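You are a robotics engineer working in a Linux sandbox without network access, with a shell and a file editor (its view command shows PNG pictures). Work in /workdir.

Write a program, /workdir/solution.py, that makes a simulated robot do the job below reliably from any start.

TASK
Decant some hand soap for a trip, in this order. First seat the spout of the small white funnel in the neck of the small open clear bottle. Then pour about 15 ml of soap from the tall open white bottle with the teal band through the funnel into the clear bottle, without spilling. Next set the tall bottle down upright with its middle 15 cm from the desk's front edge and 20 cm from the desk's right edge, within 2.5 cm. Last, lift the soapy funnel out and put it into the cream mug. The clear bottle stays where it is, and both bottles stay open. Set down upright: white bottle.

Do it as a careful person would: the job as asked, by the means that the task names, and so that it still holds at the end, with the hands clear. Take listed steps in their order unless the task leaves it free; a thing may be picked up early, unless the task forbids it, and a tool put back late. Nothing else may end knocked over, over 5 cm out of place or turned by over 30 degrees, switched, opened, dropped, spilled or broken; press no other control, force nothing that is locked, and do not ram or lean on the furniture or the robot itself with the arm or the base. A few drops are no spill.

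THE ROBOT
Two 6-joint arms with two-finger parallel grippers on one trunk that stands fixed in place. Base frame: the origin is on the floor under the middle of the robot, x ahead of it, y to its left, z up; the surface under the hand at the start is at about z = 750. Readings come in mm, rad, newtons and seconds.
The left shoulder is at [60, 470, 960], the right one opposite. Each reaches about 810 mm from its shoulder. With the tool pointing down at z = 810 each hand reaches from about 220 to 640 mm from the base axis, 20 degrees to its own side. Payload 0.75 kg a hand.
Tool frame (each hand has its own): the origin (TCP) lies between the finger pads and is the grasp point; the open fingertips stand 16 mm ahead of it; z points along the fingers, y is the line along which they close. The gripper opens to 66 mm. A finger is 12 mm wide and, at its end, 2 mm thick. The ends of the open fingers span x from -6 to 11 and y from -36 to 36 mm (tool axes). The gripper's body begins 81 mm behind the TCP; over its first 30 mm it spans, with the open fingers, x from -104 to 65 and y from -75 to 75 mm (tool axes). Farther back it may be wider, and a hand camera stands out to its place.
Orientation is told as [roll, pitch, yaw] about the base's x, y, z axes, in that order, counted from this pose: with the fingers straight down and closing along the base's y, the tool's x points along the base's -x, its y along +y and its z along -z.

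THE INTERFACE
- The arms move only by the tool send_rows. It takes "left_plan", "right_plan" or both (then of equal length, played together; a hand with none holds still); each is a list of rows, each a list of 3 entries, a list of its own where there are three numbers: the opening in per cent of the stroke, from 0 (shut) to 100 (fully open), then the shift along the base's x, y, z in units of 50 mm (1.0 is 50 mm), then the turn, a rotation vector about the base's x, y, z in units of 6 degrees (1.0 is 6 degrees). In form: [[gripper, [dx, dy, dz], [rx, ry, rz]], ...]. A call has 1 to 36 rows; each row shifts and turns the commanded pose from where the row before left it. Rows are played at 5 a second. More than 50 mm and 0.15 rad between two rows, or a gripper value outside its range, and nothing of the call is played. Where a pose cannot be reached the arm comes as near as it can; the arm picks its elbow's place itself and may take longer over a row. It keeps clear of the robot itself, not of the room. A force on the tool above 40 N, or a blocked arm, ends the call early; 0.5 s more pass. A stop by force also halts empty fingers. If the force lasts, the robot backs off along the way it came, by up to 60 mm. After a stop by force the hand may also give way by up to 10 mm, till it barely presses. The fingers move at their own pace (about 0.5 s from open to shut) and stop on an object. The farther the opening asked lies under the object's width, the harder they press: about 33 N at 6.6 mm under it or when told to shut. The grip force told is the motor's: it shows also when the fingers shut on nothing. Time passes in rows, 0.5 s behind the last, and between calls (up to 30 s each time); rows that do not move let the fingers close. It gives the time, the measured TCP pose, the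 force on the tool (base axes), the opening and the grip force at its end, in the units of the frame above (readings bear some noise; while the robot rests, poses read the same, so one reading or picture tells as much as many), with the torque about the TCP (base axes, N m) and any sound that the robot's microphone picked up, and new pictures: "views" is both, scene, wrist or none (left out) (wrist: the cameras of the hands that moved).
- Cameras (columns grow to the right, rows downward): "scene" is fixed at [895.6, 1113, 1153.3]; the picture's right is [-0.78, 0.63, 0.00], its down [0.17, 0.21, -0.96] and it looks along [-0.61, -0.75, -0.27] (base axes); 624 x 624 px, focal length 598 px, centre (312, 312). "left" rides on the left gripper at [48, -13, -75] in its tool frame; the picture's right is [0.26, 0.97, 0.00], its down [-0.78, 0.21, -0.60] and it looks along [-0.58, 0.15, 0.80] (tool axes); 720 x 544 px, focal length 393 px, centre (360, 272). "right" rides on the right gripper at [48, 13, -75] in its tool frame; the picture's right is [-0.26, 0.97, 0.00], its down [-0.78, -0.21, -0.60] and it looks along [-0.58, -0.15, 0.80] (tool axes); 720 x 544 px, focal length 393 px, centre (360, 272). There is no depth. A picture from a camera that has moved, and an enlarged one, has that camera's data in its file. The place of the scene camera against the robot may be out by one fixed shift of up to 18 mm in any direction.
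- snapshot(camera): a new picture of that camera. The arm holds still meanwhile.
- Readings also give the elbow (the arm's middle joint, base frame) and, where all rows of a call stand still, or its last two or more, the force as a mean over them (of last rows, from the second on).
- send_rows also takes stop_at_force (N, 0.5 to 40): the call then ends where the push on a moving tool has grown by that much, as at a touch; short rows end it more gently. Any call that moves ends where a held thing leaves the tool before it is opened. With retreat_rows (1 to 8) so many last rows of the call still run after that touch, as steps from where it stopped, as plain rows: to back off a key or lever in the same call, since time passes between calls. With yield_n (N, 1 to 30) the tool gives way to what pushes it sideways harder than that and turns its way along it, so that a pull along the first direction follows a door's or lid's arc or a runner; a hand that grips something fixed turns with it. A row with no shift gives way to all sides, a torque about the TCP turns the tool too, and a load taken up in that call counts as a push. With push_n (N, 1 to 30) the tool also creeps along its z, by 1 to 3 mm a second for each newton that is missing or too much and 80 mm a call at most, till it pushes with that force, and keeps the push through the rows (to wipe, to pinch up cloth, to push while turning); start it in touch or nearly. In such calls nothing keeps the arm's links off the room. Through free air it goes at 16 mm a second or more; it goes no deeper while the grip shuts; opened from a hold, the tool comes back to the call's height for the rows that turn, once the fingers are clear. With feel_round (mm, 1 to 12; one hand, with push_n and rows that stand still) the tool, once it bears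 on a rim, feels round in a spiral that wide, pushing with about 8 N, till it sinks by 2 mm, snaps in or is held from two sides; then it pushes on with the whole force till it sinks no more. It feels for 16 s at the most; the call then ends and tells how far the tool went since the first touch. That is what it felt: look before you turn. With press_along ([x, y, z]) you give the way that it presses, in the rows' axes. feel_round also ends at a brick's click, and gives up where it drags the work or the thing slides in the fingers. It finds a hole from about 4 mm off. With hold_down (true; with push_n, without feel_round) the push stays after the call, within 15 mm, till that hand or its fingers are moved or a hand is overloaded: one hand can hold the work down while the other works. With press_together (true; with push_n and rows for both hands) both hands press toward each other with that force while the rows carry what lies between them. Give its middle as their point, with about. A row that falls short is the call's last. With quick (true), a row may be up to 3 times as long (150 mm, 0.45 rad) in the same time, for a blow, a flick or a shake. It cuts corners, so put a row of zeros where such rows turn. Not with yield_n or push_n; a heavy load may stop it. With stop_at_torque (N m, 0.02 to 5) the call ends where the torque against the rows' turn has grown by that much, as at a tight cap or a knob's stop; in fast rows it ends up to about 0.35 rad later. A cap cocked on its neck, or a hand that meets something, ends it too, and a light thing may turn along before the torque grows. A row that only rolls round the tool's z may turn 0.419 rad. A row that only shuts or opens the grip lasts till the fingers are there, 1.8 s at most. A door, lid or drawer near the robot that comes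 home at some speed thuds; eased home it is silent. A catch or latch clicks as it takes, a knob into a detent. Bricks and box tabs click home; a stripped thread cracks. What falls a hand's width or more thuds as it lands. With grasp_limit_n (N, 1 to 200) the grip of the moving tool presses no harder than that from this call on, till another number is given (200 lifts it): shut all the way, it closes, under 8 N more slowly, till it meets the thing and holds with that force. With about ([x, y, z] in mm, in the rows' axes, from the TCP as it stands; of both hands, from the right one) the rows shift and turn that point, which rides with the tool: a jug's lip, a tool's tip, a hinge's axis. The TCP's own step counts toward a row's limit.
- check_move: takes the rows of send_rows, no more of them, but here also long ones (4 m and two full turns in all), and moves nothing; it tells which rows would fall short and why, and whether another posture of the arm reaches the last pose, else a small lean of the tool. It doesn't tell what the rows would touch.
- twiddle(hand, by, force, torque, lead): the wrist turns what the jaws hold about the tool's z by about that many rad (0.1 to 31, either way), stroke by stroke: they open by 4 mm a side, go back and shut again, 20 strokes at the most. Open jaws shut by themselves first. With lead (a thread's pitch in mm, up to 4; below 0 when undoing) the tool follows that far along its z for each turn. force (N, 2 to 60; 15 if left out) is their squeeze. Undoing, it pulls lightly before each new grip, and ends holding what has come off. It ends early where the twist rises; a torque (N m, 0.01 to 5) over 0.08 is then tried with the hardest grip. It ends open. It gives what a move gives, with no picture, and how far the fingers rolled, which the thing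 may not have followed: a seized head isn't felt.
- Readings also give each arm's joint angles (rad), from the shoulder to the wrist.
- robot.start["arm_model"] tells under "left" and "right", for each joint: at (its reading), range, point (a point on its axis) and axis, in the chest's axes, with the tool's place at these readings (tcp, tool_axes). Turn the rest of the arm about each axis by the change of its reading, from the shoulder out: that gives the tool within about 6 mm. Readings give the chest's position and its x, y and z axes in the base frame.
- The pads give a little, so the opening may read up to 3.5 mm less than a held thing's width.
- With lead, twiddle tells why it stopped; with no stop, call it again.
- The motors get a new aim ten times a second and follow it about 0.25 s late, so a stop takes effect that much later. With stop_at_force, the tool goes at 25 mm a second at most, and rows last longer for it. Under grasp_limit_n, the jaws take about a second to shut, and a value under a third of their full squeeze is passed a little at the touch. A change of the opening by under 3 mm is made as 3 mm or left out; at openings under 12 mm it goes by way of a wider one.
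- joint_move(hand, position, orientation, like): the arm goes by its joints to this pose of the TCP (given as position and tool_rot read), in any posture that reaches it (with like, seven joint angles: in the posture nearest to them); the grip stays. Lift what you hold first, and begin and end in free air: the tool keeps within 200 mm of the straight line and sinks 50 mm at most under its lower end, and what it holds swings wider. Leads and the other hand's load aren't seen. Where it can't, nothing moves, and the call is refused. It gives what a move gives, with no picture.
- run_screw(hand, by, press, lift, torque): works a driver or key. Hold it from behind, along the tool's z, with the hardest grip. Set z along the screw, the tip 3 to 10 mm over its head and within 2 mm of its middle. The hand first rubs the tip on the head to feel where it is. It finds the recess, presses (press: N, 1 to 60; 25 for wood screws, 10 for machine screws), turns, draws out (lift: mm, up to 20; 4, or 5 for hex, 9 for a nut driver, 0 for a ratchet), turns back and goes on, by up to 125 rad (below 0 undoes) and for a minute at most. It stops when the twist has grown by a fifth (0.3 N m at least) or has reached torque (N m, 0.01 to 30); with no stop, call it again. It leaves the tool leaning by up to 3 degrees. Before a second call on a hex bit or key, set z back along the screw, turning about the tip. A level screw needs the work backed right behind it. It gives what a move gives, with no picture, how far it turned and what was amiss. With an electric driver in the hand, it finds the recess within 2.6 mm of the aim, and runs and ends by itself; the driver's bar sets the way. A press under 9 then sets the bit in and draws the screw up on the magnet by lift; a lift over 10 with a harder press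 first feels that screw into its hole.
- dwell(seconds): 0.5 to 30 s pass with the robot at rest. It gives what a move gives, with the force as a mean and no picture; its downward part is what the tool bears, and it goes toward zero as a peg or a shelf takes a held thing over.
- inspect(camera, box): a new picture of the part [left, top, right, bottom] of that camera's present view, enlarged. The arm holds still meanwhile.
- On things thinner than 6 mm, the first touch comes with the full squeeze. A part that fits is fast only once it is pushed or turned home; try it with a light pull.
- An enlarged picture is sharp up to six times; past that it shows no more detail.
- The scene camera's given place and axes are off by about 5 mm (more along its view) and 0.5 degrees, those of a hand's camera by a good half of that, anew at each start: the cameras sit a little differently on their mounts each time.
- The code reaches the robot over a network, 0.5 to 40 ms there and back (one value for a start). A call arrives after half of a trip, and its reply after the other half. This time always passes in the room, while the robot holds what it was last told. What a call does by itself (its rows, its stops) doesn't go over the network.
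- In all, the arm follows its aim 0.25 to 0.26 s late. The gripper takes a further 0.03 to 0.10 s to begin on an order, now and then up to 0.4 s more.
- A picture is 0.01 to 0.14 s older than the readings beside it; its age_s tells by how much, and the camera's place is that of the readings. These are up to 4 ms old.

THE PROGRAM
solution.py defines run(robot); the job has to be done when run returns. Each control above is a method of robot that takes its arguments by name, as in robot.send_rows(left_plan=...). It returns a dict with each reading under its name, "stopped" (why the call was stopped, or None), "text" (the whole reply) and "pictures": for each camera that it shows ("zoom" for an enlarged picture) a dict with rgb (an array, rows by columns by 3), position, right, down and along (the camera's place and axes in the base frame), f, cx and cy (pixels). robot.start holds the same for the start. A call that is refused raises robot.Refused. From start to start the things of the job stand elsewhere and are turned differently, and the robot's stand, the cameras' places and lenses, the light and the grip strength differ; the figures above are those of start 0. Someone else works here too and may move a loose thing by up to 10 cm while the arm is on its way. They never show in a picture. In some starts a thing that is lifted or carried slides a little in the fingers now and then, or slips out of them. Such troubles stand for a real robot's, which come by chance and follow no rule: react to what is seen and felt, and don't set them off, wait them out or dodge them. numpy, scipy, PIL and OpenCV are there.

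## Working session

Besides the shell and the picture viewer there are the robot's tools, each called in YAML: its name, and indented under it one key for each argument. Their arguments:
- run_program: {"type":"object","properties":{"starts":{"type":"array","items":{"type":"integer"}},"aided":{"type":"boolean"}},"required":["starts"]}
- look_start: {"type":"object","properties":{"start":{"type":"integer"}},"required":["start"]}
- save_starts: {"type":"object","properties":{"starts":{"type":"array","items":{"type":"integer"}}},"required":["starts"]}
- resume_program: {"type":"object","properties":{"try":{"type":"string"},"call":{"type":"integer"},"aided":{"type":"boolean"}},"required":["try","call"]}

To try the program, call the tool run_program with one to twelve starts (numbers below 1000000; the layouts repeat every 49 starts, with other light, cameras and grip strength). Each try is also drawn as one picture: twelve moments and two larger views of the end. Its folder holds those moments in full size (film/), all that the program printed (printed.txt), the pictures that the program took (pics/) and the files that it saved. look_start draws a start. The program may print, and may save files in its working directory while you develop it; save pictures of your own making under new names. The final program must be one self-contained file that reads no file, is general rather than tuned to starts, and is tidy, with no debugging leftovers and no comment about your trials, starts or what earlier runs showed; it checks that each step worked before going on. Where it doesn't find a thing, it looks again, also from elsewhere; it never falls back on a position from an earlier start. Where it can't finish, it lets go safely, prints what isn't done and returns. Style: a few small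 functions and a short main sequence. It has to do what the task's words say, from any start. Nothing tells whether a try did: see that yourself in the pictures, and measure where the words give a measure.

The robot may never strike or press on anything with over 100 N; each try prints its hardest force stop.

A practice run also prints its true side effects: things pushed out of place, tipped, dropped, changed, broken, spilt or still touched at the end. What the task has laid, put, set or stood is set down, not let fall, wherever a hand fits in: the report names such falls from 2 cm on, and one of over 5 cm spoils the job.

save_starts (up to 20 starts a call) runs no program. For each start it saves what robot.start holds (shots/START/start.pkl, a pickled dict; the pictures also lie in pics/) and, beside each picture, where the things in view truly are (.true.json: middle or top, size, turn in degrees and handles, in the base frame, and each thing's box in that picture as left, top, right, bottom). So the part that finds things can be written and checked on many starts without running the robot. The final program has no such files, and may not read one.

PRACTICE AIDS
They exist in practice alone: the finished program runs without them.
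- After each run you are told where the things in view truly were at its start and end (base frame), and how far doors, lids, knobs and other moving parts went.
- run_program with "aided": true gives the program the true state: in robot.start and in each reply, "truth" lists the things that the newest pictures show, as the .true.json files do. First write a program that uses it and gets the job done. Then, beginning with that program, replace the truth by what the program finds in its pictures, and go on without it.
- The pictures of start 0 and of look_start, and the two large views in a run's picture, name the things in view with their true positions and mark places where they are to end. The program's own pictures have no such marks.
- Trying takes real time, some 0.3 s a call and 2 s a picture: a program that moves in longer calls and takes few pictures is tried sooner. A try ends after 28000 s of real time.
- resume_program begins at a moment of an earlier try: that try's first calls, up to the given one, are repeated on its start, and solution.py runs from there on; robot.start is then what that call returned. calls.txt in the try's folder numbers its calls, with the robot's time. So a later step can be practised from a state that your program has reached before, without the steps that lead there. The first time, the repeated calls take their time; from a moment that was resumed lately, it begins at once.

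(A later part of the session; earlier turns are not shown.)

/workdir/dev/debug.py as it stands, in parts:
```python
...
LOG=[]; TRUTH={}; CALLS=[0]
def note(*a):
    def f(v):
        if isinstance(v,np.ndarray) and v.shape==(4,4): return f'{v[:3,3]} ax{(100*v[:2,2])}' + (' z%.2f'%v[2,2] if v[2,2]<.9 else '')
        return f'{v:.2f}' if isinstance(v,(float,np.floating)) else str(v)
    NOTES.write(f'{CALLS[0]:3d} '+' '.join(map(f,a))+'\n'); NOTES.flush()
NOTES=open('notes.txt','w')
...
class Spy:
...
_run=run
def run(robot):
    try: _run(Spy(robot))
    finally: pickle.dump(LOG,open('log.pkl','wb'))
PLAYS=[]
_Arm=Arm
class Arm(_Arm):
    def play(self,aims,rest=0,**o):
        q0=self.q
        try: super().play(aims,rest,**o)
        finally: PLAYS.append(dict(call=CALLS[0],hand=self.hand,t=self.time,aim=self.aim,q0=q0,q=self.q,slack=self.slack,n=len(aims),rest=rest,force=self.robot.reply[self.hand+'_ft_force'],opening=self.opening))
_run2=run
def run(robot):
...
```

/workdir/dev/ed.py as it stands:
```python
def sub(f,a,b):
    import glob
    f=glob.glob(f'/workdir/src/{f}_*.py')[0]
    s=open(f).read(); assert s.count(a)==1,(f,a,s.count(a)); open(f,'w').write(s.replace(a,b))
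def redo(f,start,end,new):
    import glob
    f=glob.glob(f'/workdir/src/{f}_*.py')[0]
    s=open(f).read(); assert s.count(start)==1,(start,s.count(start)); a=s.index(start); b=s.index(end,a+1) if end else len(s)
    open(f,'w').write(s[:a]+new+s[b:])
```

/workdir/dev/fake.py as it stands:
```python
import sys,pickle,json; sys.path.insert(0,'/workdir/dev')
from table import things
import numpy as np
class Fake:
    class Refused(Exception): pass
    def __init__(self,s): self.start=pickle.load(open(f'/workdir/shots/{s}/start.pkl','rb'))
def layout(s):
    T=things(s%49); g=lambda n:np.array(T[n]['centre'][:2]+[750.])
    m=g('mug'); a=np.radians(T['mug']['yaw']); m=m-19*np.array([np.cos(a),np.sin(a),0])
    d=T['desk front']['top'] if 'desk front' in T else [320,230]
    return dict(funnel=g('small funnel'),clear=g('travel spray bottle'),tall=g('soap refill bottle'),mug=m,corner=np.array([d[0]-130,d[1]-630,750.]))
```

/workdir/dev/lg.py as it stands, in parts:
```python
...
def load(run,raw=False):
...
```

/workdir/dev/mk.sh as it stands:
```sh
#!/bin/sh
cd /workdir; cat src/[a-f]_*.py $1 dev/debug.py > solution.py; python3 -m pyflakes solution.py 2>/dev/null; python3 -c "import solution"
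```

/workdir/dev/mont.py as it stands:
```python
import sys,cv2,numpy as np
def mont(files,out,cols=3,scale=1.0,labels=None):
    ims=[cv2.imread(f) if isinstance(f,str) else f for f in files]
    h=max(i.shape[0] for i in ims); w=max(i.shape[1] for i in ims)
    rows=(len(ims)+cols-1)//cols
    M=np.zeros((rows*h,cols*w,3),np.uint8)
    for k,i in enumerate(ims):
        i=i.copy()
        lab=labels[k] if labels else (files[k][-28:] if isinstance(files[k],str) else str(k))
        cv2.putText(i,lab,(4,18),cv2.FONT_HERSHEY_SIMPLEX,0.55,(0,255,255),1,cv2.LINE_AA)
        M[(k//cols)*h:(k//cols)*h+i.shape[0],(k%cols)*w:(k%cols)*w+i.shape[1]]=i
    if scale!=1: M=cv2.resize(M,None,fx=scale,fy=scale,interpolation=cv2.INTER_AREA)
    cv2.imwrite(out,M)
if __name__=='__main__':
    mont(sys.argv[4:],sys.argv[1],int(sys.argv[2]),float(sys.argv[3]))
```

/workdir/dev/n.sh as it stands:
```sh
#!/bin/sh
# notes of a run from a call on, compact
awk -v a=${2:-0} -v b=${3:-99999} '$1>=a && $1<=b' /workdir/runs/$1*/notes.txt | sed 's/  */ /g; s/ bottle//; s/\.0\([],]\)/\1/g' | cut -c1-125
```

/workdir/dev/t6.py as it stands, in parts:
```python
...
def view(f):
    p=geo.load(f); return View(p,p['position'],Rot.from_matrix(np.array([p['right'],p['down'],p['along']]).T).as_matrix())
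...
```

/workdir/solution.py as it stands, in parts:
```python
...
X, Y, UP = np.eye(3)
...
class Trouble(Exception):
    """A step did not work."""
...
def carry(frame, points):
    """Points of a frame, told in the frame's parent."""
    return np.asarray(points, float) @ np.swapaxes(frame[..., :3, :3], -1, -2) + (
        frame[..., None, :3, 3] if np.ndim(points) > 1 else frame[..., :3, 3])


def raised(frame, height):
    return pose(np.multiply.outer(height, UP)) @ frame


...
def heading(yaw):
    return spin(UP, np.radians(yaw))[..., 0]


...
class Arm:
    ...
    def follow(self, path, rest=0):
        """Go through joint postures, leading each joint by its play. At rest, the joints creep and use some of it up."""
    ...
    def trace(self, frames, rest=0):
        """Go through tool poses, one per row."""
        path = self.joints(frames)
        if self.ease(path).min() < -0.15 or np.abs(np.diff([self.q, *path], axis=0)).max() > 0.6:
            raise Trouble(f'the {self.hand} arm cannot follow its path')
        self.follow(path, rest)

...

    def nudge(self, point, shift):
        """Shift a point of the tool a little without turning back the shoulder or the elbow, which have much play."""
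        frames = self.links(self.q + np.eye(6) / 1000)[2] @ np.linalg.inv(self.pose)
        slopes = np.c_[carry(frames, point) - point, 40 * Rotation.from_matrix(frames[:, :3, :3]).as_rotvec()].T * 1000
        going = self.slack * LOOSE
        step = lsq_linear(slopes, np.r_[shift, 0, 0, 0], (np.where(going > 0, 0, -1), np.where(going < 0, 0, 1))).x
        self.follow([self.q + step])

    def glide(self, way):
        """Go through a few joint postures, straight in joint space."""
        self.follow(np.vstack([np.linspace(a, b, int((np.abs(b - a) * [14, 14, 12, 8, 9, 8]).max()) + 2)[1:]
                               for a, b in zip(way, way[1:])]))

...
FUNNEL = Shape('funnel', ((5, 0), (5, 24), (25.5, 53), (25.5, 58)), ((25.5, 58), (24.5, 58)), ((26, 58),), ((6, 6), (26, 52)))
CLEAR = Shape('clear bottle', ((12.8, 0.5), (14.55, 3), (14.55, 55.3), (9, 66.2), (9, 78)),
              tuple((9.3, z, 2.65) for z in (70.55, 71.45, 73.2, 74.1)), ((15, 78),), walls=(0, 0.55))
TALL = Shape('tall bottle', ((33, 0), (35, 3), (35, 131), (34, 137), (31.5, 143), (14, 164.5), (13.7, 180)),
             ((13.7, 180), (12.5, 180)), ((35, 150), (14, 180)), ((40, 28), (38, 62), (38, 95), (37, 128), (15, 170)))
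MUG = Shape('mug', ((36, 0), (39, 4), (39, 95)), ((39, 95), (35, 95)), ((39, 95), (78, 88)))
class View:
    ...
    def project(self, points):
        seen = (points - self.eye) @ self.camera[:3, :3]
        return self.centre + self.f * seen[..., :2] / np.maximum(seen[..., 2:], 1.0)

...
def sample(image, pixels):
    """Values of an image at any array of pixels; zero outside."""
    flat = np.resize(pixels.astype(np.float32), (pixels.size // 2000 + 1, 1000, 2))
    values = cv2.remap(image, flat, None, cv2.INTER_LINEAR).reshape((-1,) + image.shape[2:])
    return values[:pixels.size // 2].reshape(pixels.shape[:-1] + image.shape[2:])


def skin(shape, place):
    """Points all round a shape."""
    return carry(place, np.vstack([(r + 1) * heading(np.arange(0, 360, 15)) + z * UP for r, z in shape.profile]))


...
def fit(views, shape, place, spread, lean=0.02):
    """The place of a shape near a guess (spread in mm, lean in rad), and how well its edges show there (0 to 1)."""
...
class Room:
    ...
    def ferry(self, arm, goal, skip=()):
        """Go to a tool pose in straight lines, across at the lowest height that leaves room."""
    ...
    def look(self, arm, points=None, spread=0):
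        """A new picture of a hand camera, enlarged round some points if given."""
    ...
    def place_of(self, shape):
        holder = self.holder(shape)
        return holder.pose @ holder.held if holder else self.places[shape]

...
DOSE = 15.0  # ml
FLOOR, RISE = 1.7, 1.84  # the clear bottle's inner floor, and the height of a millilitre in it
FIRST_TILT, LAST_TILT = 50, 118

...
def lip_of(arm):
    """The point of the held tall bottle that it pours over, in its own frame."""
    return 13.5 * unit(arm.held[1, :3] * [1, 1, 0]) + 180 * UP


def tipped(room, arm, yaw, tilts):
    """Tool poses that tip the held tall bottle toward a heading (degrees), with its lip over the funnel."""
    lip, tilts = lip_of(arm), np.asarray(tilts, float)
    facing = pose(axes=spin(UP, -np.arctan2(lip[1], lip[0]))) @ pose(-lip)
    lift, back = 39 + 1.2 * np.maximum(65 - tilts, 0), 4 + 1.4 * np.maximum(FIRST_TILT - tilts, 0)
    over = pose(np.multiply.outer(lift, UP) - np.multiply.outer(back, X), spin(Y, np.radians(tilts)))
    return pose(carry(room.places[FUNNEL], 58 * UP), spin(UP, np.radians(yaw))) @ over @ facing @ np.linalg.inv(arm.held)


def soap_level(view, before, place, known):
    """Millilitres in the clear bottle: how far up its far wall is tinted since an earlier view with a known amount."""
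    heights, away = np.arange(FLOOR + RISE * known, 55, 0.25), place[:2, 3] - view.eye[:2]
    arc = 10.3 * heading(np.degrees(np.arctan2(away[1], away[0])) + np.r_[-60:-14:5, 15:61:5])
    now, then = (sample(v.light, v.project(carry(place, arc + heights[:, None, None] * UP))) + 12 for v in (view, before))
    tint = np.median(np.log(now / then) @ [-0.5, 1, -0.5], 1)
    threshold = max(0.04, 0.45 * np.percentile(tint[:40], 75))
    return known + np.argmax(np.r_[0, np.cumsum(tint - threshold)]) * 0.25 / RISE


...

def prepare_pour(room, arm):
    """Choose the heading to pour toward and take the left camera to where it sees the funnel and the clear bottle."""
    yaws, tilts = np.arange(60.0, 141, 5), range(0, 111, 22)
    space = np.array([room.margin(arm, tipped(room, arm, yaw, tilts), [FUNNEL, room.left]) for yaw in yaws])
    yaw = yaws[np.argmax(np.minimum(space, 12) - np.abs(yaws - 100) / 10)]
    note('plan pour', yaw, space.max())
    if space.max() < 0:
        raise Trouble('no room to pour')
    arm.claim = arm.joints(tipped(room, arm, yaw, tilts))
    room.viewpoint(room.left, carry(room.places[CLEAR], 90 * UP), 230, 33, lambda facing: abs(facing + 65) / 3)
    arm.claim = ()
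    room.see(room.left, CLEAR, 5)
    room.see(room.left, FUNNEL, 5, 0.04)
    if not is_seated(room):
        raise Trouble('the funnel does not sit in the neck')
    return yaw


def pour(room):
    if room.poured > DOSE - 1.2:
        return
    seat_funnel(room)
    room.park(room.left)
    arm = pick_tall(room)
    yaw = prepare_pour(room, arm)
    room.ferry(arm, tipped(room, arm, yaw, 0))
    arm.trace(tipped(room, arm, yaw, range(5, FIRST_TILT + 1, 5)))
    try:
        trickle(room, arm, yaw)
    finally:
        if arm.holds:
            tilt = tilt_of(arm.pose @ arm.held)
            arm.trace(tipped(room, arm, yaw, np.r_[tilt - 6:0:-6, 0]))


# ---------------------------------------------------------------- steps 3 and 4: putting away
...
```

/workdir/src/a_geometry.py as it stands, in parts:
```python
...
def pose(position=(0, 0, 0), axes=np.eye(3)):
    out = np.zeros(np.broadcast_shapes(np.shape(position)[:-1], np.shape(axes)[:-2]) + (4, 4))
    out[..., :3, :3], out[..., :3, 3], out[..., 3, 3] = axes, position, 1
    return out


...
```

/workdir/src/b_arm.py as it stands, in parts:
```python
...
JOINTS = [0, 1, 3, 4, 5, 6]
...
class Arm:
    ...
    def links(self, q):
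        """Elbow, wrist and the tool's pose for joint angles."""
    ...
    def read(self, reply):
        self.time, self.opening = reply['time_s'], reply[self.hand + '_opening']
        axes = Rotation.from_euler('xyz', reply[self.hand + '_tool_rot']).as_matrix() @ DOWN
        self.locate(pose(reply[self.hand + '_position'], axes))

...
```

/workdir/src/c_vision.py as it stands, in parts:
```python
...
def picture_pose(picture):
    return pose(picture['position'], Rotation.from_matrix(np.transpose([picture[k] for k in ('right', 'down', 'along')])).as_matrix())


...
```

View /workdir/dev/m.png

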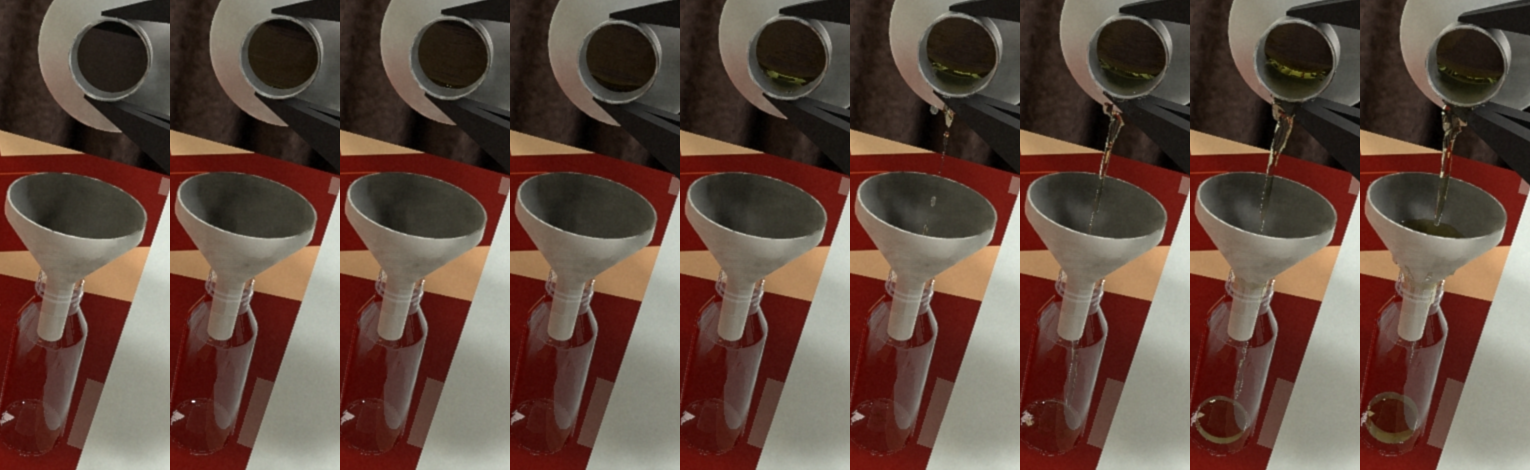

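```bash
cd /workdir; cat > dev/pl.py <<'E'
import pickle,sys,glob,numpy as np
np.set_printoptions(precision=1,suppress=True,linewidth=200,formatter={'float':lambda v:f'{v:5.1f}'})
P=pickle.load(open(glob.glob(f'/workdir/runs/{sys.argv[1]}*/plays.pkl')[0],'rb')); hand=sys.argv[2]; a,b=map(int,sys.argv[3:5])
P=[p for p in P if p['hand']==hand]
for o,p in zip(P,P[1:]):
    if a<=p['call']<=b: print(p['call'],f"{p['t']:.1f}",'daim',1e3*(p['aim']-o['aim'])[:5],'dq',1e3*(p['q']-p['q0'])[:5],'crp',1e3*(p['q0']-o['q'])[:3],'a-q',1e3*(p['aim']-p['q'])[:5],'sl',1e3*p['slack'][:3])
E
python3 dev/pl.py 031 left 48 118
```

```text
48 91.4 daim [-242.9  58.7 -293.5 780.6 -236.9] dq [-255.3  22.5 -307.5 815.7 -212.6] crp [  0.1   2.0  -3.5] a-q [  9.2   1.1  -3.7 -21.0 -20.2] sl [  1.5  21.0  -6.0]
49 92.7 daim [ 12.4   0.9  83.7 -28.8 -80.5] dq [ 11.5   1.5  85.2 -21.9 -90.5] crp [  0.0   0.0   0.0] a-q [ 10.1   0.5  -5.2 -27.9 -10.2] sl [  1.5  21.0   6.0]
50 93.5 daim [  0.9 -19.7 -25.5  -4.9  13.0] dq [  1.4  -1.6 -19.7  -3.5  12.5] crp [  0.0   0.0   0.0] a-q [  9.6 -17.6 -11.0 -29.3  -9.7] sl [  1.5   1.8  -6.0]
51 94.2 daim [ -1.6  20.2  18.2  -1.4  -5.5] dq [  0.9   0.4   3.9  -3.0  -4.8] crp [  0.0   0.0   0.0] a-q [  7.1   2.2   3.3 -27.8 -10.4] sl [  0.3  21.0   6.0]
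52 95.5 daim [ -0.3 -21.0  -6.0   1.0   1.5] dq [  0.1  -1.9  -4.1   0.1   6.3] crp [  0.0   0.0   0.0] a-q [  6.7 -16.9   1.5 -26.8 -15.2] sl [  0.0   0.0   0.0]
61 112.8 daim [ -3.0 -37.1  56.4   6.8 -34.5] dq [ -1.5  -3.0  40.6   0.1 -23.1] crp [  0.0   0.0   0.0] a-q [  5.2 -50.9  17.2 -20.1 -26.6] sl [ -1.5 -21.0   6.0]
63 113.7 daim [  1.6  -0.0   8.8   1.4 -16.2] dq [  0.5  -7.7  24.5   4.1 -31.8] crp [  0.0   0.0   0.0] a-q [  6.3 -43.3   1.5 -22.8 -10.9] sl [ -0.4 -21.0   6.0]
65 114.6 daim [  1.4  -0.0   9.3   1.5 -12.0] dq [ -0.4   0.8   3.2   2.1  -4.4] crp [  0.0   0.0   0.0] a-q [  8.1 -44.0   7.6 -23.4 -18.6] sl [  0.6 -21.0   6.0]
67 115.5 daim [  1.4  -0.0   9.0   1.3 -10.6] dq [  0.0  -0.8   1.5   0.5  -5.2] crp [  0.0   0.0   0.0] a-q [  9.5 -43.2  15.1 -22.5 -24.1] sl [  1.5 -21.0   6.0]
69 116.4 daim [  0.6  -2.8   5.2   0.1  -2.5] dq [  1.3  -2.8   5.6  -1.1  -5.8] crp [  0.0   0.0   0.0] a-q [  8.9 -43.2  14.7 -21.4 -20.8] sl [  1.5 -21.0   6.0]
71 117.3 daim [  0.2  -3.2   6.1   0.4  -2.8] dq [ -0.5   0.9   7.1   1.2  -0.9] crp [  0.0   0.0   0.0] a-q [  9.5 -47.3  13.7 -22.2 -22.7] sl [  1.5 -21.0   6.0]
73 118.2 daim [ -0.5   0.0  10.1   2.1 -15.0] dq [  0.3  -1.4   4.3   1.9  -8.0] crp [  0.0   0.0   0.0] a-q [  8.7 -45.9  19.5 -22.0 -29.7] sl [  1.1 -21.0   6.0]
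75 119.1 daim [  2.6   0.0  10.3   0.9 -16.3] dq [  2.2   0.0   8.1   1.2 -17.4] crp [  0.0   0.0   0.0] a-q [  9.1 -46.0  21.6 -22.3 -28.7] sl [  1.5 -21.0   6.0]
77 120.0 daim [ -4.9  -4.0  16.0   3.3 -11.2] dq [ -0.8  -7.1  17.5   4.0 -12.7] crp [  0.0   0.0   0.0] a-q [  4.9 -42.9  20.1 -22.9 -27.2] sl [ -1.5 -21.0   6.0]
79 121.0 daim [ -1.8  -0.4   9.2   2.7  -8.1] dq [ -1.0  -2.6   6.6   4.0  -7.0] crp [  0.0   0.0   0.0] a-q [  4.2 -40.7  22.8 -24.2 -28.3] sl [ -1.5 -21.0   6.0]
81 122.9 daim [  0.0 -17.7 -63.0 -14.5  69.6] dq [ -0.2 -15.8 -28.4 -12.6  43.2] crp [  0.0   0.0   0.0] a-q [  4.4 -42.7 -11.8 -26.1  -1.9] sl [ -1.5 -21.0  -6.0]
82 123.8 daim [ -1.4  83.9 -84.2  -3.8  69.1] dq [ -3.0  34.6 -79.8  -1.8  68.6] crp [  0.0   0.0   0.0] a-q [  6.0   6.7 -16.1 -28.2  -1.4] sl [ -1.5  21.0  -6.0]
83 124.6 daim [  4.6   7.4  -4.3  -2.0   0.5] dq [  0.8   9.9 -11.0  -1.1   8.7] crp [  0.0   0.0   0.0] a-q [  9.9   4.2  -9.5 -29.1  -9.5] sl [  1.5  21.0  -6.0]
84 125.9 daim [ -1.5 -21.0   6.0   1.0  -1.5] dq [  0.2   3.8 -14.6  -3.4  11.9] crp [  0.0   0.0   0.0] a-q [  8.2 -20.6  11.0 -24.8 -22.9] sl [  0.0   0.0   0.0]
93 145.0 daim [ -2.4 -30.4  43.8   5.4 -28.9] dq [  0.2  -2.7  38.3   4.2 -24.8] crp [  0.0   0.0   0.0] a-q [  5.5 -48.2  16.5 -23.5 -27.0] sl [ -1.5 -21.0   6.0]
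95 145.9 daim [ -1.5   0.0  13.5   3.0 -17.8] dq [ -0.7  -2.7  16.2   2.4 -18.7] crp [  0.0   0.0   0.0] a-q [  4.8 -45.5  13.7 -23.0 -26.1] sl [ -1.5 -21.0   6.0]
97 146.8 daim [ -0.3  -0.0   0.9   0.4  -3.8] dq [  0.0  -1.5   2.5  -0.7  -3.7] crp [  0.0   0.0   0.0] a-q [  4.4 -44.0  12.1 -21.8 -26.2] sl [ -1.5 -21.0   6.0]
99 147.8 daim [ -0.0  -0.0   9.3   1.6 -12.0] dq [ -0.8   0.4  -1.8   2.1  -3.3] crp [  0.0   0.0   0.0] a-q [  5.2 -44.4  23.3 -22.3 -35.0] sl [ -1.5 -21.0   6.0]
101 148.7 daim [  1.3  -4.4   8.4   0.4  -3.9] dq [ -0.6  -1.3  13.3   2.8 -10.0] crp [  0.0   0.0   0.0] a-q [  7.2 -47.5  18.4 -24.7 -28.9] sl [ -0.5 -21.0   6.0]
103 149.6 daim [  2.4   0.0   9.2   1.3 -11.5] dq [  0.6  -2.1  12.7  -2.0 -13.3] crp [  0.0   0.0   0.0] a-q [  8.9 -45.4  14.8 -21.4 -27.0] sl [  1.2 -21.0   6.0]
105 150.6 daim [  1.7   0.0   9.2   1.0 -11.5] dq [  2.1  -3.1   8.3   0.4 -12.2] crp [  0.0   0.0   0.0] a-q [  8.4 -42.3  15.7 -20.8 -26.4] sl [  1.5 -21.0   6.0]
107 151.5 daim [  0.1  -0.0   8.5   1.5  -8.6] dq [ -0.0   0.0   9.4   2.6  -6.4] crp [  0.0   0.0   0.0] a-q [  8.5 -42.3  14.9 -21.9 -28.6] sl [  1.5 -21.0   6.0]
109 152.3 daim [ -0.8  -0.0   9.6   2.0 -12.8] dq [  0.0   0.4  19.6   0.1 -22.2] crp [  0.0   0.0   0.0] a-q [  7.7 -42.7   4.8 -20.1 -19.2] sl [  0.9 -21.0   6.0]
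111 153.2 daim [  1.7  -0.0  19.6   3.5 -27.6] dq [  0.1  -0.2  17.7   9.7 -26.8] crp [  0.0   0.0   0.0] a-q [  9.3 -42.5   6.7 -26.2 -19.9] sl [  1.5 -21.0   6.0]
113 154.1 daim [ -0.6  -0.0  18.5   4.2 -22.6] dq [  0.4  -2.6  16.0  -0.0 -20.1] crp [  0.0   0.0   0.0] a-q [  8.4 -39.9   9.3 -22.0 -22.4] sl [  1.1 -21.0   6.0]
115 155.0 daim [  0.0  -0.0  17.7   3.9 -19.2] dq [  0.6   0.3  17.0   3.9 -19.0] crp [  0.0   0.0   0.0] a-q [  7.8 -40.1  10.0 -22.0 -22.7] sl [  1.1 -21.0   6.0]
117 155.9 daim [  0.5  -0.0   8.9   2.1 -10.9] dq [ -0.4  -0.1   5.0   1.4  -4.6] crp [  0.0   0.0   0.0] a-q [  8.7 -40.1  14.0 -21.3 -29.0] sl [  1.4 -21.0   6.0]
```

```bash
cd /workdir; cat > dev/j1.py <<'E'
exec(open('/workdir/dev/h1.py').read().split("def calibrated")[0])
np.set_printoptions(precision=2,suppress=True,linewidth=200)
R=[]
for s in range(49):
    rb=Fake(s)
    for h in ('left','right'):
        a=Arm(rb,h); j=np.array(rb.start[h+'_joint angles'])[JOINTS]
        F=a.links(j)[2]; cam=picture_pose(rb.start['pictures'][h])
        m1=np.linalg.inv(F)@cam; m2=a.told_mount
        rv=lambda m:Rotation.from_matrix(m[:3,:3]).as_rotvec()*1e3
        R.append(np.r_[(j-a.q)*1e3,F[:3,3]-a.pose[:3,3],m1[:3,3],m2[:3,3],rv(m1),rv(m2)])
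R=np.array(R)
for k in (0,1):
    print('mean',R[k::2].mean(0)); print('std ',R[k::2].std(0))
print(rb.start['left_joint angles'],rb.start['left_position'],rb.start['left_tool_rot'],rb.start['left_elbow'])
print({k:v for k,v in rb.start['pictures']['left'].items() if k!='rgb'})
E
python3 dev/j1.py
```

```text
mean [  -0.28    0.08   -0.12    0.61    0.71   -0.71   -0.07    0.1    -0.     48.25  -12.86  -74.77   48.26  -12.76  -74.81 -544.2  -419.37 1263.3  -543.75 -418.68 1264.06]
std  [0.65 0.98 1.68 0.65 1.22 1.05 0.27 0.21 0.33 0.55 0.53 0.46 0.48 0.48 0.4  1.16 1.26 1.33 1.18 1.05 1.12]
mean [  -0.24    0.15   -0.44    0.57    0.56   -1.16   -0.03   -0.      0.07   48.15   12.8   -74.34   48.16   12.74  -74.44 -448.58 -583.57 1759.81 -448.33 -582.72 1759.01]
std  [0.71 0.93 1.26 0.77 1.04 1.01 0.28 0.27 0.34 0.45 0.39 0.34 0.36 0.34 0.15 1.58 1.15 1.17 1.32 1.21 1.13]
[0.911, 0.319, 0.0, 1.227, -0.002, 1.607, 0.909] [334.9, 116.0, 1033.9] [0.011, 0.005, -0.002] [152.0, 351.1, 1226.1]
{'position': array([ 287.8,  102.8, 1108.8]), 'right': array([-0.25,  0.97,  0.01]), 'down': array([0.78, 0.2 , 0.59]), 'along': array([ 0.57,  0.16, -0.8 ]), 'f': 393.2, 'cx': 360.0, 'cy': 272.0, 'age_s': 0.106}
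```

```bash
cd /workdir; python3 - <<'E'
s=open('dev/debug.py').read()
s=s.replace("""    NOTES.write(f'{CALLS[0]:3d} '""","""    if ROOM and a[0] in ('DONE','neck','TROUBLE','plan pour','plan mug','funnel grip','mark'): STATES[CALLS[0]]=pickle.dumps(state(ROOM[0]))
    NOTES.write(f'{CALLS[0]:3d} '""")
s=s.replace("force=self.robot.reply[self.hand+'_ft_force'],","force=self.robot.reply[self.hand+'_ft_force'],j=np.array(self.robot.reply[self.hand+'_joint angles'])[JOINTS]+self.offset,")
s=s[:s.index("_run2=run")]+'''ROOM=[]; STATES={}
def state(room):
    d={k:v for k,v in vars(room).items() if k not in('robot','arms','left','right','places','origins')}
    for k in('places','origins'): d[k]={s.name:v for s,v in getattr(room,k).items()}
    return d,[{k:(v and v.name if k=='holds' else v) for k,v in vars(a).items() if k!='robot'} for a in room.arms]
_Room=Room
class Room(_Room):
    def __init__(self,robot): super().__init__(robot); ROOM[:]=[self]
def dump(robot):
    pickle.dump(PLAYS,open('plays.pkl','wb')); pickle.dump((robot.start,STATES),open('states.pkl','wb')); pickle.dump(LOG,open('log.pkl','wb'))
def restore(robot,run,call):
    start,states=pickle.load(open(f'/workdir/runs/{run}/states.pkl','rb')); spy=Spy(robot); spy.start=start; CALLS[0]=call
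    room=Room(spy); d,arms=pickle.loads(states[call]); S={s.name:s for s in(FUNNEL,CLEAR,TALL,MUG)}
    for k in('places','origins'): d[k]={S[n]:v for n,v in d[k].items()}
    vars(room).update(d)
    for a,v in zip(room.arms,arms): vars(a).update(v); a.holds=a.holds and S[a.holds]
    return room
def run(robot):
    try: _run(Spy(robot))
    finally: dump(robot)
'''
s=s.replace("""def run(robot):
    try: _run(Spy(robot))
    finally: pickle.dump(LOG,open('log.pkl','wb'))
""","")
open('dev/debug.py','w').write(s)
E
cat > dev/rs.sh <<'E'
#!/bin/sh
# rs.sh RUN CALL 'python statements using room'
cd /workdir; sh dev/mk.sh; cat >> solution.py <<EOF
def run(robot):
    room=restore(robot,'$1',$2)
    try:
        $3
    finally: dump(room.robot)
EOF
E
PYTHONPATH=dev python3 - <<'E'
from ed import *
redo('b',"    def nudge(","    def glide(",'''    def nudge(self, point, shift):
        """Shift a point of the tool a little. The elbow stays and the shoulder only lowers, since they have much play."""
        frames = self.links(self.q + np.eye(6) / 1000)[2] @ np.linalg.inv(self.pose)
        slopes = np.c_[carry(frames, point) - point, 15 * Rotation.from_matrix(frames[:, :3, :3]).as_rotvec()].T * 1000
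        step = lsq_linear(slopes * [[1], [1], [0.2], [1], [1], [1]], np.r_[shift * [1, 1, 0.2], 0, 0, 0], ([-1, 0, 0, -1, -1, -1], [1, 1, 1e-9, 1, 1, 1])).x
        self.follow([self.q + step], 1)

''')
redo('e',"def soap_level","def prepare_pour",'''def soap_level(view, empty, place):
    """Millilitres in the clear bottle: how far up its far wall is tinted since a view of it empty."""
    heights, away = np.arange(FLOOR, 55, 0.25), place[:2, 3] - view.eye[:2]
    arc = 10.3 * heading(np.degrees(np.arctan2(away[1], away[0])) + np.r_[-60:-14:5, 15:61:5])
    now, then = (sample(v.light, v.project(carry(place, arc + heights[:, None, None] * UP))) + 12 for v in (view, empty))
    tint = np.median(np.log(now / then) @ [-0.5, 1, -0.5], 1)
    threshold = max(0.04, 0.45 * np.percentile(tint[:40], 75))
    return np.argmax(np.r_[0, np.cumsum(tint - threshold)]) * 0.25 / RISE


def aim_lip(room, arm, yaw, tilt):
    """Tip the tall bottle to a tilt and correct where its lip is, as the left camera sees it."""
    arm.trace(tipped(room, arm, yaw, [tilt]))
    guess = room.place_of(TALL)
    place, score = fit([room.look(room.left, skin(FUNNEL, raised(room.places[FUNNEL], 60)), 10)], TALL, guess, 4, 0.03)
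    shift = carry(place, lip_of(arm)) - carry(guess, lip_of(arm))
    note('lip', carry(place, lip_of(arm)) - carry(room.places[FUNNEL], 58 * UP), shift, score)
    if score > 0.2:
        arm.held = np.linalg.inv(arm.pose) @ pose(0.6 * shift) @ guess


def trickle(room, arm, yaw):
    """Dip the tall bottle again and again, farther or less far by what came, till the clear bottle holds the dose."""
    bottle, tilt = skin(CLEAR, room.places[CLEAR]), FIRST_TILT
    empty = room.look(room.left, bottle)
    while room.poured < DOSE - 1:
        if tilt > LAST_TILT:
            raise Trouble('no more soap comes')
        aim_lip(room, arm, yaw, tilt - 6)
        arm.trace(tipped(room, arm, yaw, tilt - np.array([3, 0, 0, 0, 0, 0, 3, 6])), rest=25)
        before, room.poured = room.poured, soap_level(room.look(room.left, bottle), empty, room.places[CLEAR])
        came, wanted = max(room.poured - before, 0), min(DOSE - room.poured, 4)
        note('dip', tilt, came, room.poured)
        tilt += 2 if room.poured < 0.4 else 0.9 * (np.sqrt(max(wanted, 0)) - np.sqrt(came)) + 0.06 * came


''')
sub('e',"FIRST_TILT, LAST_TILT = 50, 118","FIRST_TILT, LAST_TILT = 70, 118")
sub('e',"4 + 1.4 * np.maximum(FIRST_TILT - tilts, 0)","4 + 1.4 * np.maximum(50 - tilts, 0)")
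sub('e',"""    room.ferry(arm, tipped(room, arm, yaw, 0))
    arm.trace(tipped(room, arm, yaw, range(5, FIRST_TILT + 1, 5)))
    try:
""","""    room.ferry(arm, tipped(room, arm, yaw, 0))
    arm.trace(tipped(room, arm, yaw, range(5, FIRST_TILT - 9, 5)))
    held = arm.held
    try:
""")
sub('e',"""            arm.trace(tipped(room, arm, yaw, np.r_[tilt - 6:0:-6, 0]))
""","""            arm.trace(tipped(room, arm, yaw, np.r_[tilt - 6:0:-6, 0]))
        arm.held = held
""")
E
sh dev/mk.sh
```

```text
(no output)
```

run_program:
  starts: [3,12]
  aided: true

```text
start 3: the program ran to its end; ended at 397 s after 236 calls; force stops 0; side effects: refill is still touched; refill does not stay where it was left; picture: runs/032_start3/film.png
truly, at the start (base frame, mm): small funnel middle [432.0, 57.0, 779.0], turned 1.0 degrees; travel spray bottle middle [496.0, -21.0, 789.0], turned 145.0 degrees; soap refill bottle middle [425.0, -87.0, 840.0], turned 92.0 degrees; desk front top [320.0, 280.0, 750.0], turned -90.0 degrees; mug middle [352.0, 178.0, 797.0], turned -112.0 degrees; clear sprayer hood middle [620.0, 1.0, 836.0], turned -90.0 degrees; sprayer button middle [620.0, 1.0, 837.0], slid to -0.0 (shut 0.0, open 4.0); sprayer top middle [620.0, 1.0, 790.0], turned -90.0 degrees; refill cap middle [500.0, -230.0, 759.0], turned -90.0 degrees; crumpled tissue middle [622.0, 319.0, 757.0], its own corners [[555.0, 332.0, 760.0], [608.0, 255.0, 758.0], [688.0, 299.0, 756.0], [653.0, 386.0, 755.0]], 74% lying open
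truly, at the end (base frame, mm): small funnel middle [496.0, -21.0, 831.0], turned -106.0 degrees; travel spray bottle middle [496.0, -21.0, 789.0], turned 145.0 degrees; soap refill bottle middle [425.0, -80.0, 872.0], turned 92.0 degrees; desk front top [320.0, 280.0, 750.0], turned -90.0 degrees; mug middle [352.0, 178.0, 797.0], turned -112.0 degrees; clear sprayer hood middle [620.0, 1.0, 836.0], turned -90.0 degrees; sprayer button middle [620.0, 1.0, 837.0], slid to -0.0 (shut 0.0, open 4.0); refill cap middle [500.0, -230.0, 759.0], turned -90.0 degrees; sprayer top middle [620.0, 1.0, 790.0], turned -90.0 degrees; hand soap pump middle [726.0, -186.0, 937.0], slid to -0.0 (shut 0.0, open 13.0); right desk drawer middle [390.0, -3.0, 649.0], slid to 0.0 (shut 0.0, open 350.0); pointed cap middle [727.0, -65.0, 841.0], turned -90.0 degrees; round cap middle [733.0, -99.0, 829.0], turned -82.0 degrees; hand soap bottle collar middle [734.0, -193.0, 836.0], turned -132.0 degrees; saline bottle middle [727.0, -65.0, 787.0], turned -90.0 degrees; hand soap bottle middle [734.0, -193.0, 828.0], turned -132.0 degrees
truly, parts that move: sprayer button slides from 0 (shut) to 4 (open) mm: -0 at the start, -0 to -0 on the way, -0 at the end; right desk drawer slides from 0 (shut) to 350 (open) mm: 0 at the start, 0 to 0 on the way, 0 at the end; hand soap pump slides from 0 (shut) to 13 (open) mm: -0 at the start, -0 to -0 on the way, -0 at the end
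pour: the tall bottle is not where it was
set_down: the tall bottle is not where it was
set_down: the tall bottle is not where it was
set_down: the tall bottle is not where it was
set_down: the tall bottle is not where it was
set_down: the tall bottle is not where it was
not done: set_down

start 12: the program ran to its end; ended at 962 s after 664 calls; force stops 0; side effects: refill is still touched; picture: runs/032_start12/film.png
truly, at the start (base frame, mm): small funnel middle [441.0, 48.0, 779.0], turned -56.0 degrees; travel spray bottle middle [522.0, -127.0, 789.0], turned 31.0 degrees; soap refill bottle middle [433.0, -214.0, 840.0], turned -59.0 degrees; desk front top [320.0, 180.0, 750.0], turned -90.0 degrees; mug middle [262.0, 233.0, 797.0], turned -52.0 degrees; refill cap middle [500.0, -330.0, 759.0], turned -90.0 degrees; clear sprayer hood middle [620.0, -99.0, 836.0], turned -90.0 degrees; sprayer button middle [620.0, -99.0, 837.0], slid to -0.0 (shut 0.0, open 4.0); hand soap pump middle [726.0, -286.0, 937.0], slid to -0.0 (shut 0.0, open 13.0); sprayer top middle [620.0, -100.0, 790.0], turned -90.0 degrees
truly, at the end (base frame, mm): small funnel middle [522.0, -128.0, 833.0], turned -97.0 degrees; travel spray bottle middle [522.0, -128.0, 789.0], turned 31.0 degrees; soap refill bottle middle [433.0, -215.0, 888.0], turned -73.0 degrees; desk front top [320.0, 180.0, 750.0], turned -90.0 degrees; mug middle [262.0, 233.0, 797.0], turned -52.0 degrees; refill cap middle [500.0, -330.0, 759.0], turned -90.0 degrees; clear sprayer hood middle [620.0, -99.0, 836.0], turned -90.0 degrees; sprayer button middle [620.0, -99.0, 837.0], slid to -0.0 (shut 0.0, open 4.0); sprayer top middle [620.0, -100.0, 790.0], turned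 -90.0 degrees; hand soap pump middle [726.0, -286.0, 937.0], slid to -0.0 (shut 0.0, open 13.0); hand soap bottle collar middle [734.0, -293.0, 836.0], turned -132.0 degrees; pointed cap middle [726.0, -165.0, 841.0], turned -90.0 degrees; round cap middle [733.0, -200.0, 829.0], turned -82.0 degrees; right desk drawer middle [390.0, -103.0, 649.0], slid to 0.0 (shut 0.0, open 350.0); hand soap bottle middle [734.0, -293.0, 828.0], turned -132.0 degrees; saline bottle middle [726.0, -165.0, 787.0], turned -90.0 degrees
truly, parts that move: sprayer button slides from 0 (shut) to 4 (open) mm: -0 at the start, -0 to -0 on the way, -0 at the end; hand soap pump slides from 0 (shut) to 13 (open) mm: -0 at the start, -0 to -0 on the way, -0 at the end; right desk drawer slides from 0 (shut) to 350 (open) mm: 0 at the start, 0 to 0 on the way, 0 at the end
seat_funnel: the funnel is not where it was
seat_funnel: the spout does not go into the neck
seat_funnel: the spout does not go into the neck
seat_funnel: the funnel is not where it was
pour: the funnel does not sit in the neck
pour: the tall bottle is not where it was
pour: the tall bottle is not where it was
pour: the tall bottle is not where it was
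pour: the tall bottle is not where it was
not done: pour
```

```bash
cd /workdir; sh dev/n.sh 032_start3 | grep -v -E 'true funnel|see right funnel' | awk '$1>=52' | head -90; echo; sh dev/n.sh 032_start12 | grep -E 'miss|neck|TROU|DONE|grip|true clear' | head -150 | cut -c1-60 | paste - - | column -t -s$'\t'
```

```text
 53 see left funnel [430.8 51.9 791.8] ax[-1. -0.] 0.56
 56 viewpoint right 90.00 33.00 252.00 19.00 30.07
 60 viewpoint right 0.00 33.00 252.00 19.00 30.49
 64 neck [493.8 -22.9 751.5] ax[ 0.3 -0.8] 0.39 [-4. -5.2 2.6]
 64 miss [ 3.4 -0.2 19.2] 0
 66 miss [ 0.3 1. 11.5] 0
 68 miss [ 0.2 -1.2 9.8] 0.00
 70 miss [-0.2 -0.5 5.1] 0
 72 miss [-0.3 -0. 2.4] 0
 74 miss [-0.3 1.4 -2. ] 0
 75 true clear [496, -21, 789] 1
 76 miss [ 0. 1.5 -4.5] 0
 77 true clear [496, -21, 789] 0
 78 miss [-2. 1.1 -9. ] 0
 80 miss [ -0.8 0.4 -14.4] 0
 81 true clear [497, -21, 790] 1
 82 miss [ 0.4 -0.4 -17.3] 0.06
 83 true clear [498, -22, 790] 3
 84 miss [ 1.7 -1.9 -19.2] 1.15
 85 true clear [497, -22, 790] 2
 86 miss [ 1.3 -1.2 -22.8] 0.56
 87 true clear [496, -21, 789] 0
 92 see right clear [495.5 -23.2 755.2] ax[-1.2 -0.6] 0.50
 93 DONE seat_funnel
 94 tall grip 10.00 25.00
 96 see right tall [429.1 -87.6 749.8] ax[0.1 0.1] 0.01
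 96 TROUBLE pour the tall is not where it was
126 search tall [424. -92. 750.] ax[0. 0.] 0.38
126 search mug [356. 196. 750.] ax[0. 0.] 0.34
126 search funnel [496. -24. 802.] ax[0. 0.] 0.45
127 tall grip 10.00 25.00
129 see right tall [425.2 -87.7 750.6] ax[0. 0.2] 0.32
131 see right tall [427.2 -88.5 749.7] ax[-0.3 -0.8] 0.38
133 see right tall [428.4 -88.1 749.9] ax[-0.7 -0.9] 0.36
135 see right tall [429.8 -88.1 749.9] ax[-1.6 -0.9] 0.34
139 see right tall [430.2 -88.6 749.3] ax[-2.3 -0.9] 0.33
143 true tall [425, -88, 840] 0
143 shut 27.60 [174.7 2. 22.5] ax[-99.6 -0.9] z-0.09
144 true tall [424, -88, 879] 0
145 see right tall [429.6 -87.9 790.7] ax[-2.5 -1.6] 0.32
145 plan pour 95.00 24.73
145 viewpoint left -90.00 33.00 230.00 19.00 35.37
146 true tall [424, -86, 881] 0
147 true tall [424, -86, 882] 0
148 see left clear [492.9 -22.5 753.3] ax[ 0.6 -0.2] 0.46
149 see left funnel [493.1 -19.7 806.6] ax[-0.8 1.4] 0.61
150 true tall [496, -105, 886] 2
151 true tall [495, -109, 865] 59
153 true tall [496, -111, 872] 64
154 lip [-4.4 -7.8 36.6] [-4. -3.7 -3.1] 0.63
155 true tall [500, -108, 877] 65
156 dip 70 0.00 0.00
157 true tall [499, -108, 875] 65
158 lip [-1.8 -4.6 39.1] [-1.9 -0.8 -0.8] 0.62
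159 true tall [500, -109, 877] 67
160 dip 72 0.00 0.00
161 true tall [501, -109, 878] 68
162 lip [-0.8 -5.5 37.9] [-1.1 -1.1 -0.4] 0.60
163 true tall [502, -108, 882] 69
164 dip 74 0.00 0.00
165 true tall [502, -109, 883] 69
166 lip [ 0.1 -4.6 40.7] [-0.1 -0.5 -0.3] 0.62
167 true tall [502, -110, 882] 71
168 dip 76 0.00 0.00
169 true tall [502, -110, 884] 71
170 lip [ 0.3 -4.6 37.4] [-0.3 -0.5 -0.1] 0.60
171 true tall [501, -110, 888] 72
172 dip 78 0.00 0.00
173 true tall [501, -110, 889] 73
174 true tall [501, -110, 889] 74
174 lip [-0.4 -4.1 40.1] [-0. 0.2 0.4] 0.57
175 true tall [502, -110, 880] 69
176 dip 80 0.00 0.00
177 true tall [502, -110, 883] 71
178 lip [-0. -5.1 34.3] [-0.5 -1.5 -3.8] 0.57
179 true tall [502, -110, 889] 71
180 dip 82 0.00 0.00
181 true tall [502, -110, 888] 72
182 lip [-0.7 -4.6 37.1] [-0.7 -0.7 -1.2] 0.56
183 true tall [502, -110, 893] 74
184 dip 84 0.00 0.00
185 true tall [504, -110, 894] 74
186 lip [ 0. -3.9 39.6] [-1.3 0. -0.6] 0.61
187 true tall [503, -110, 893] 76
188 dip 86 0.00 0.00
189 true tall [503, -110, 895] 76
190 lip [ 0.6 -4.3 37.6] [0.5 0. 0.4] 0.52
191 true tall [503, -110, 900] 77
192 dip 88 0.00 0.00
193 true tall [504, -110, 900] 78
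bash: column: command not found
```

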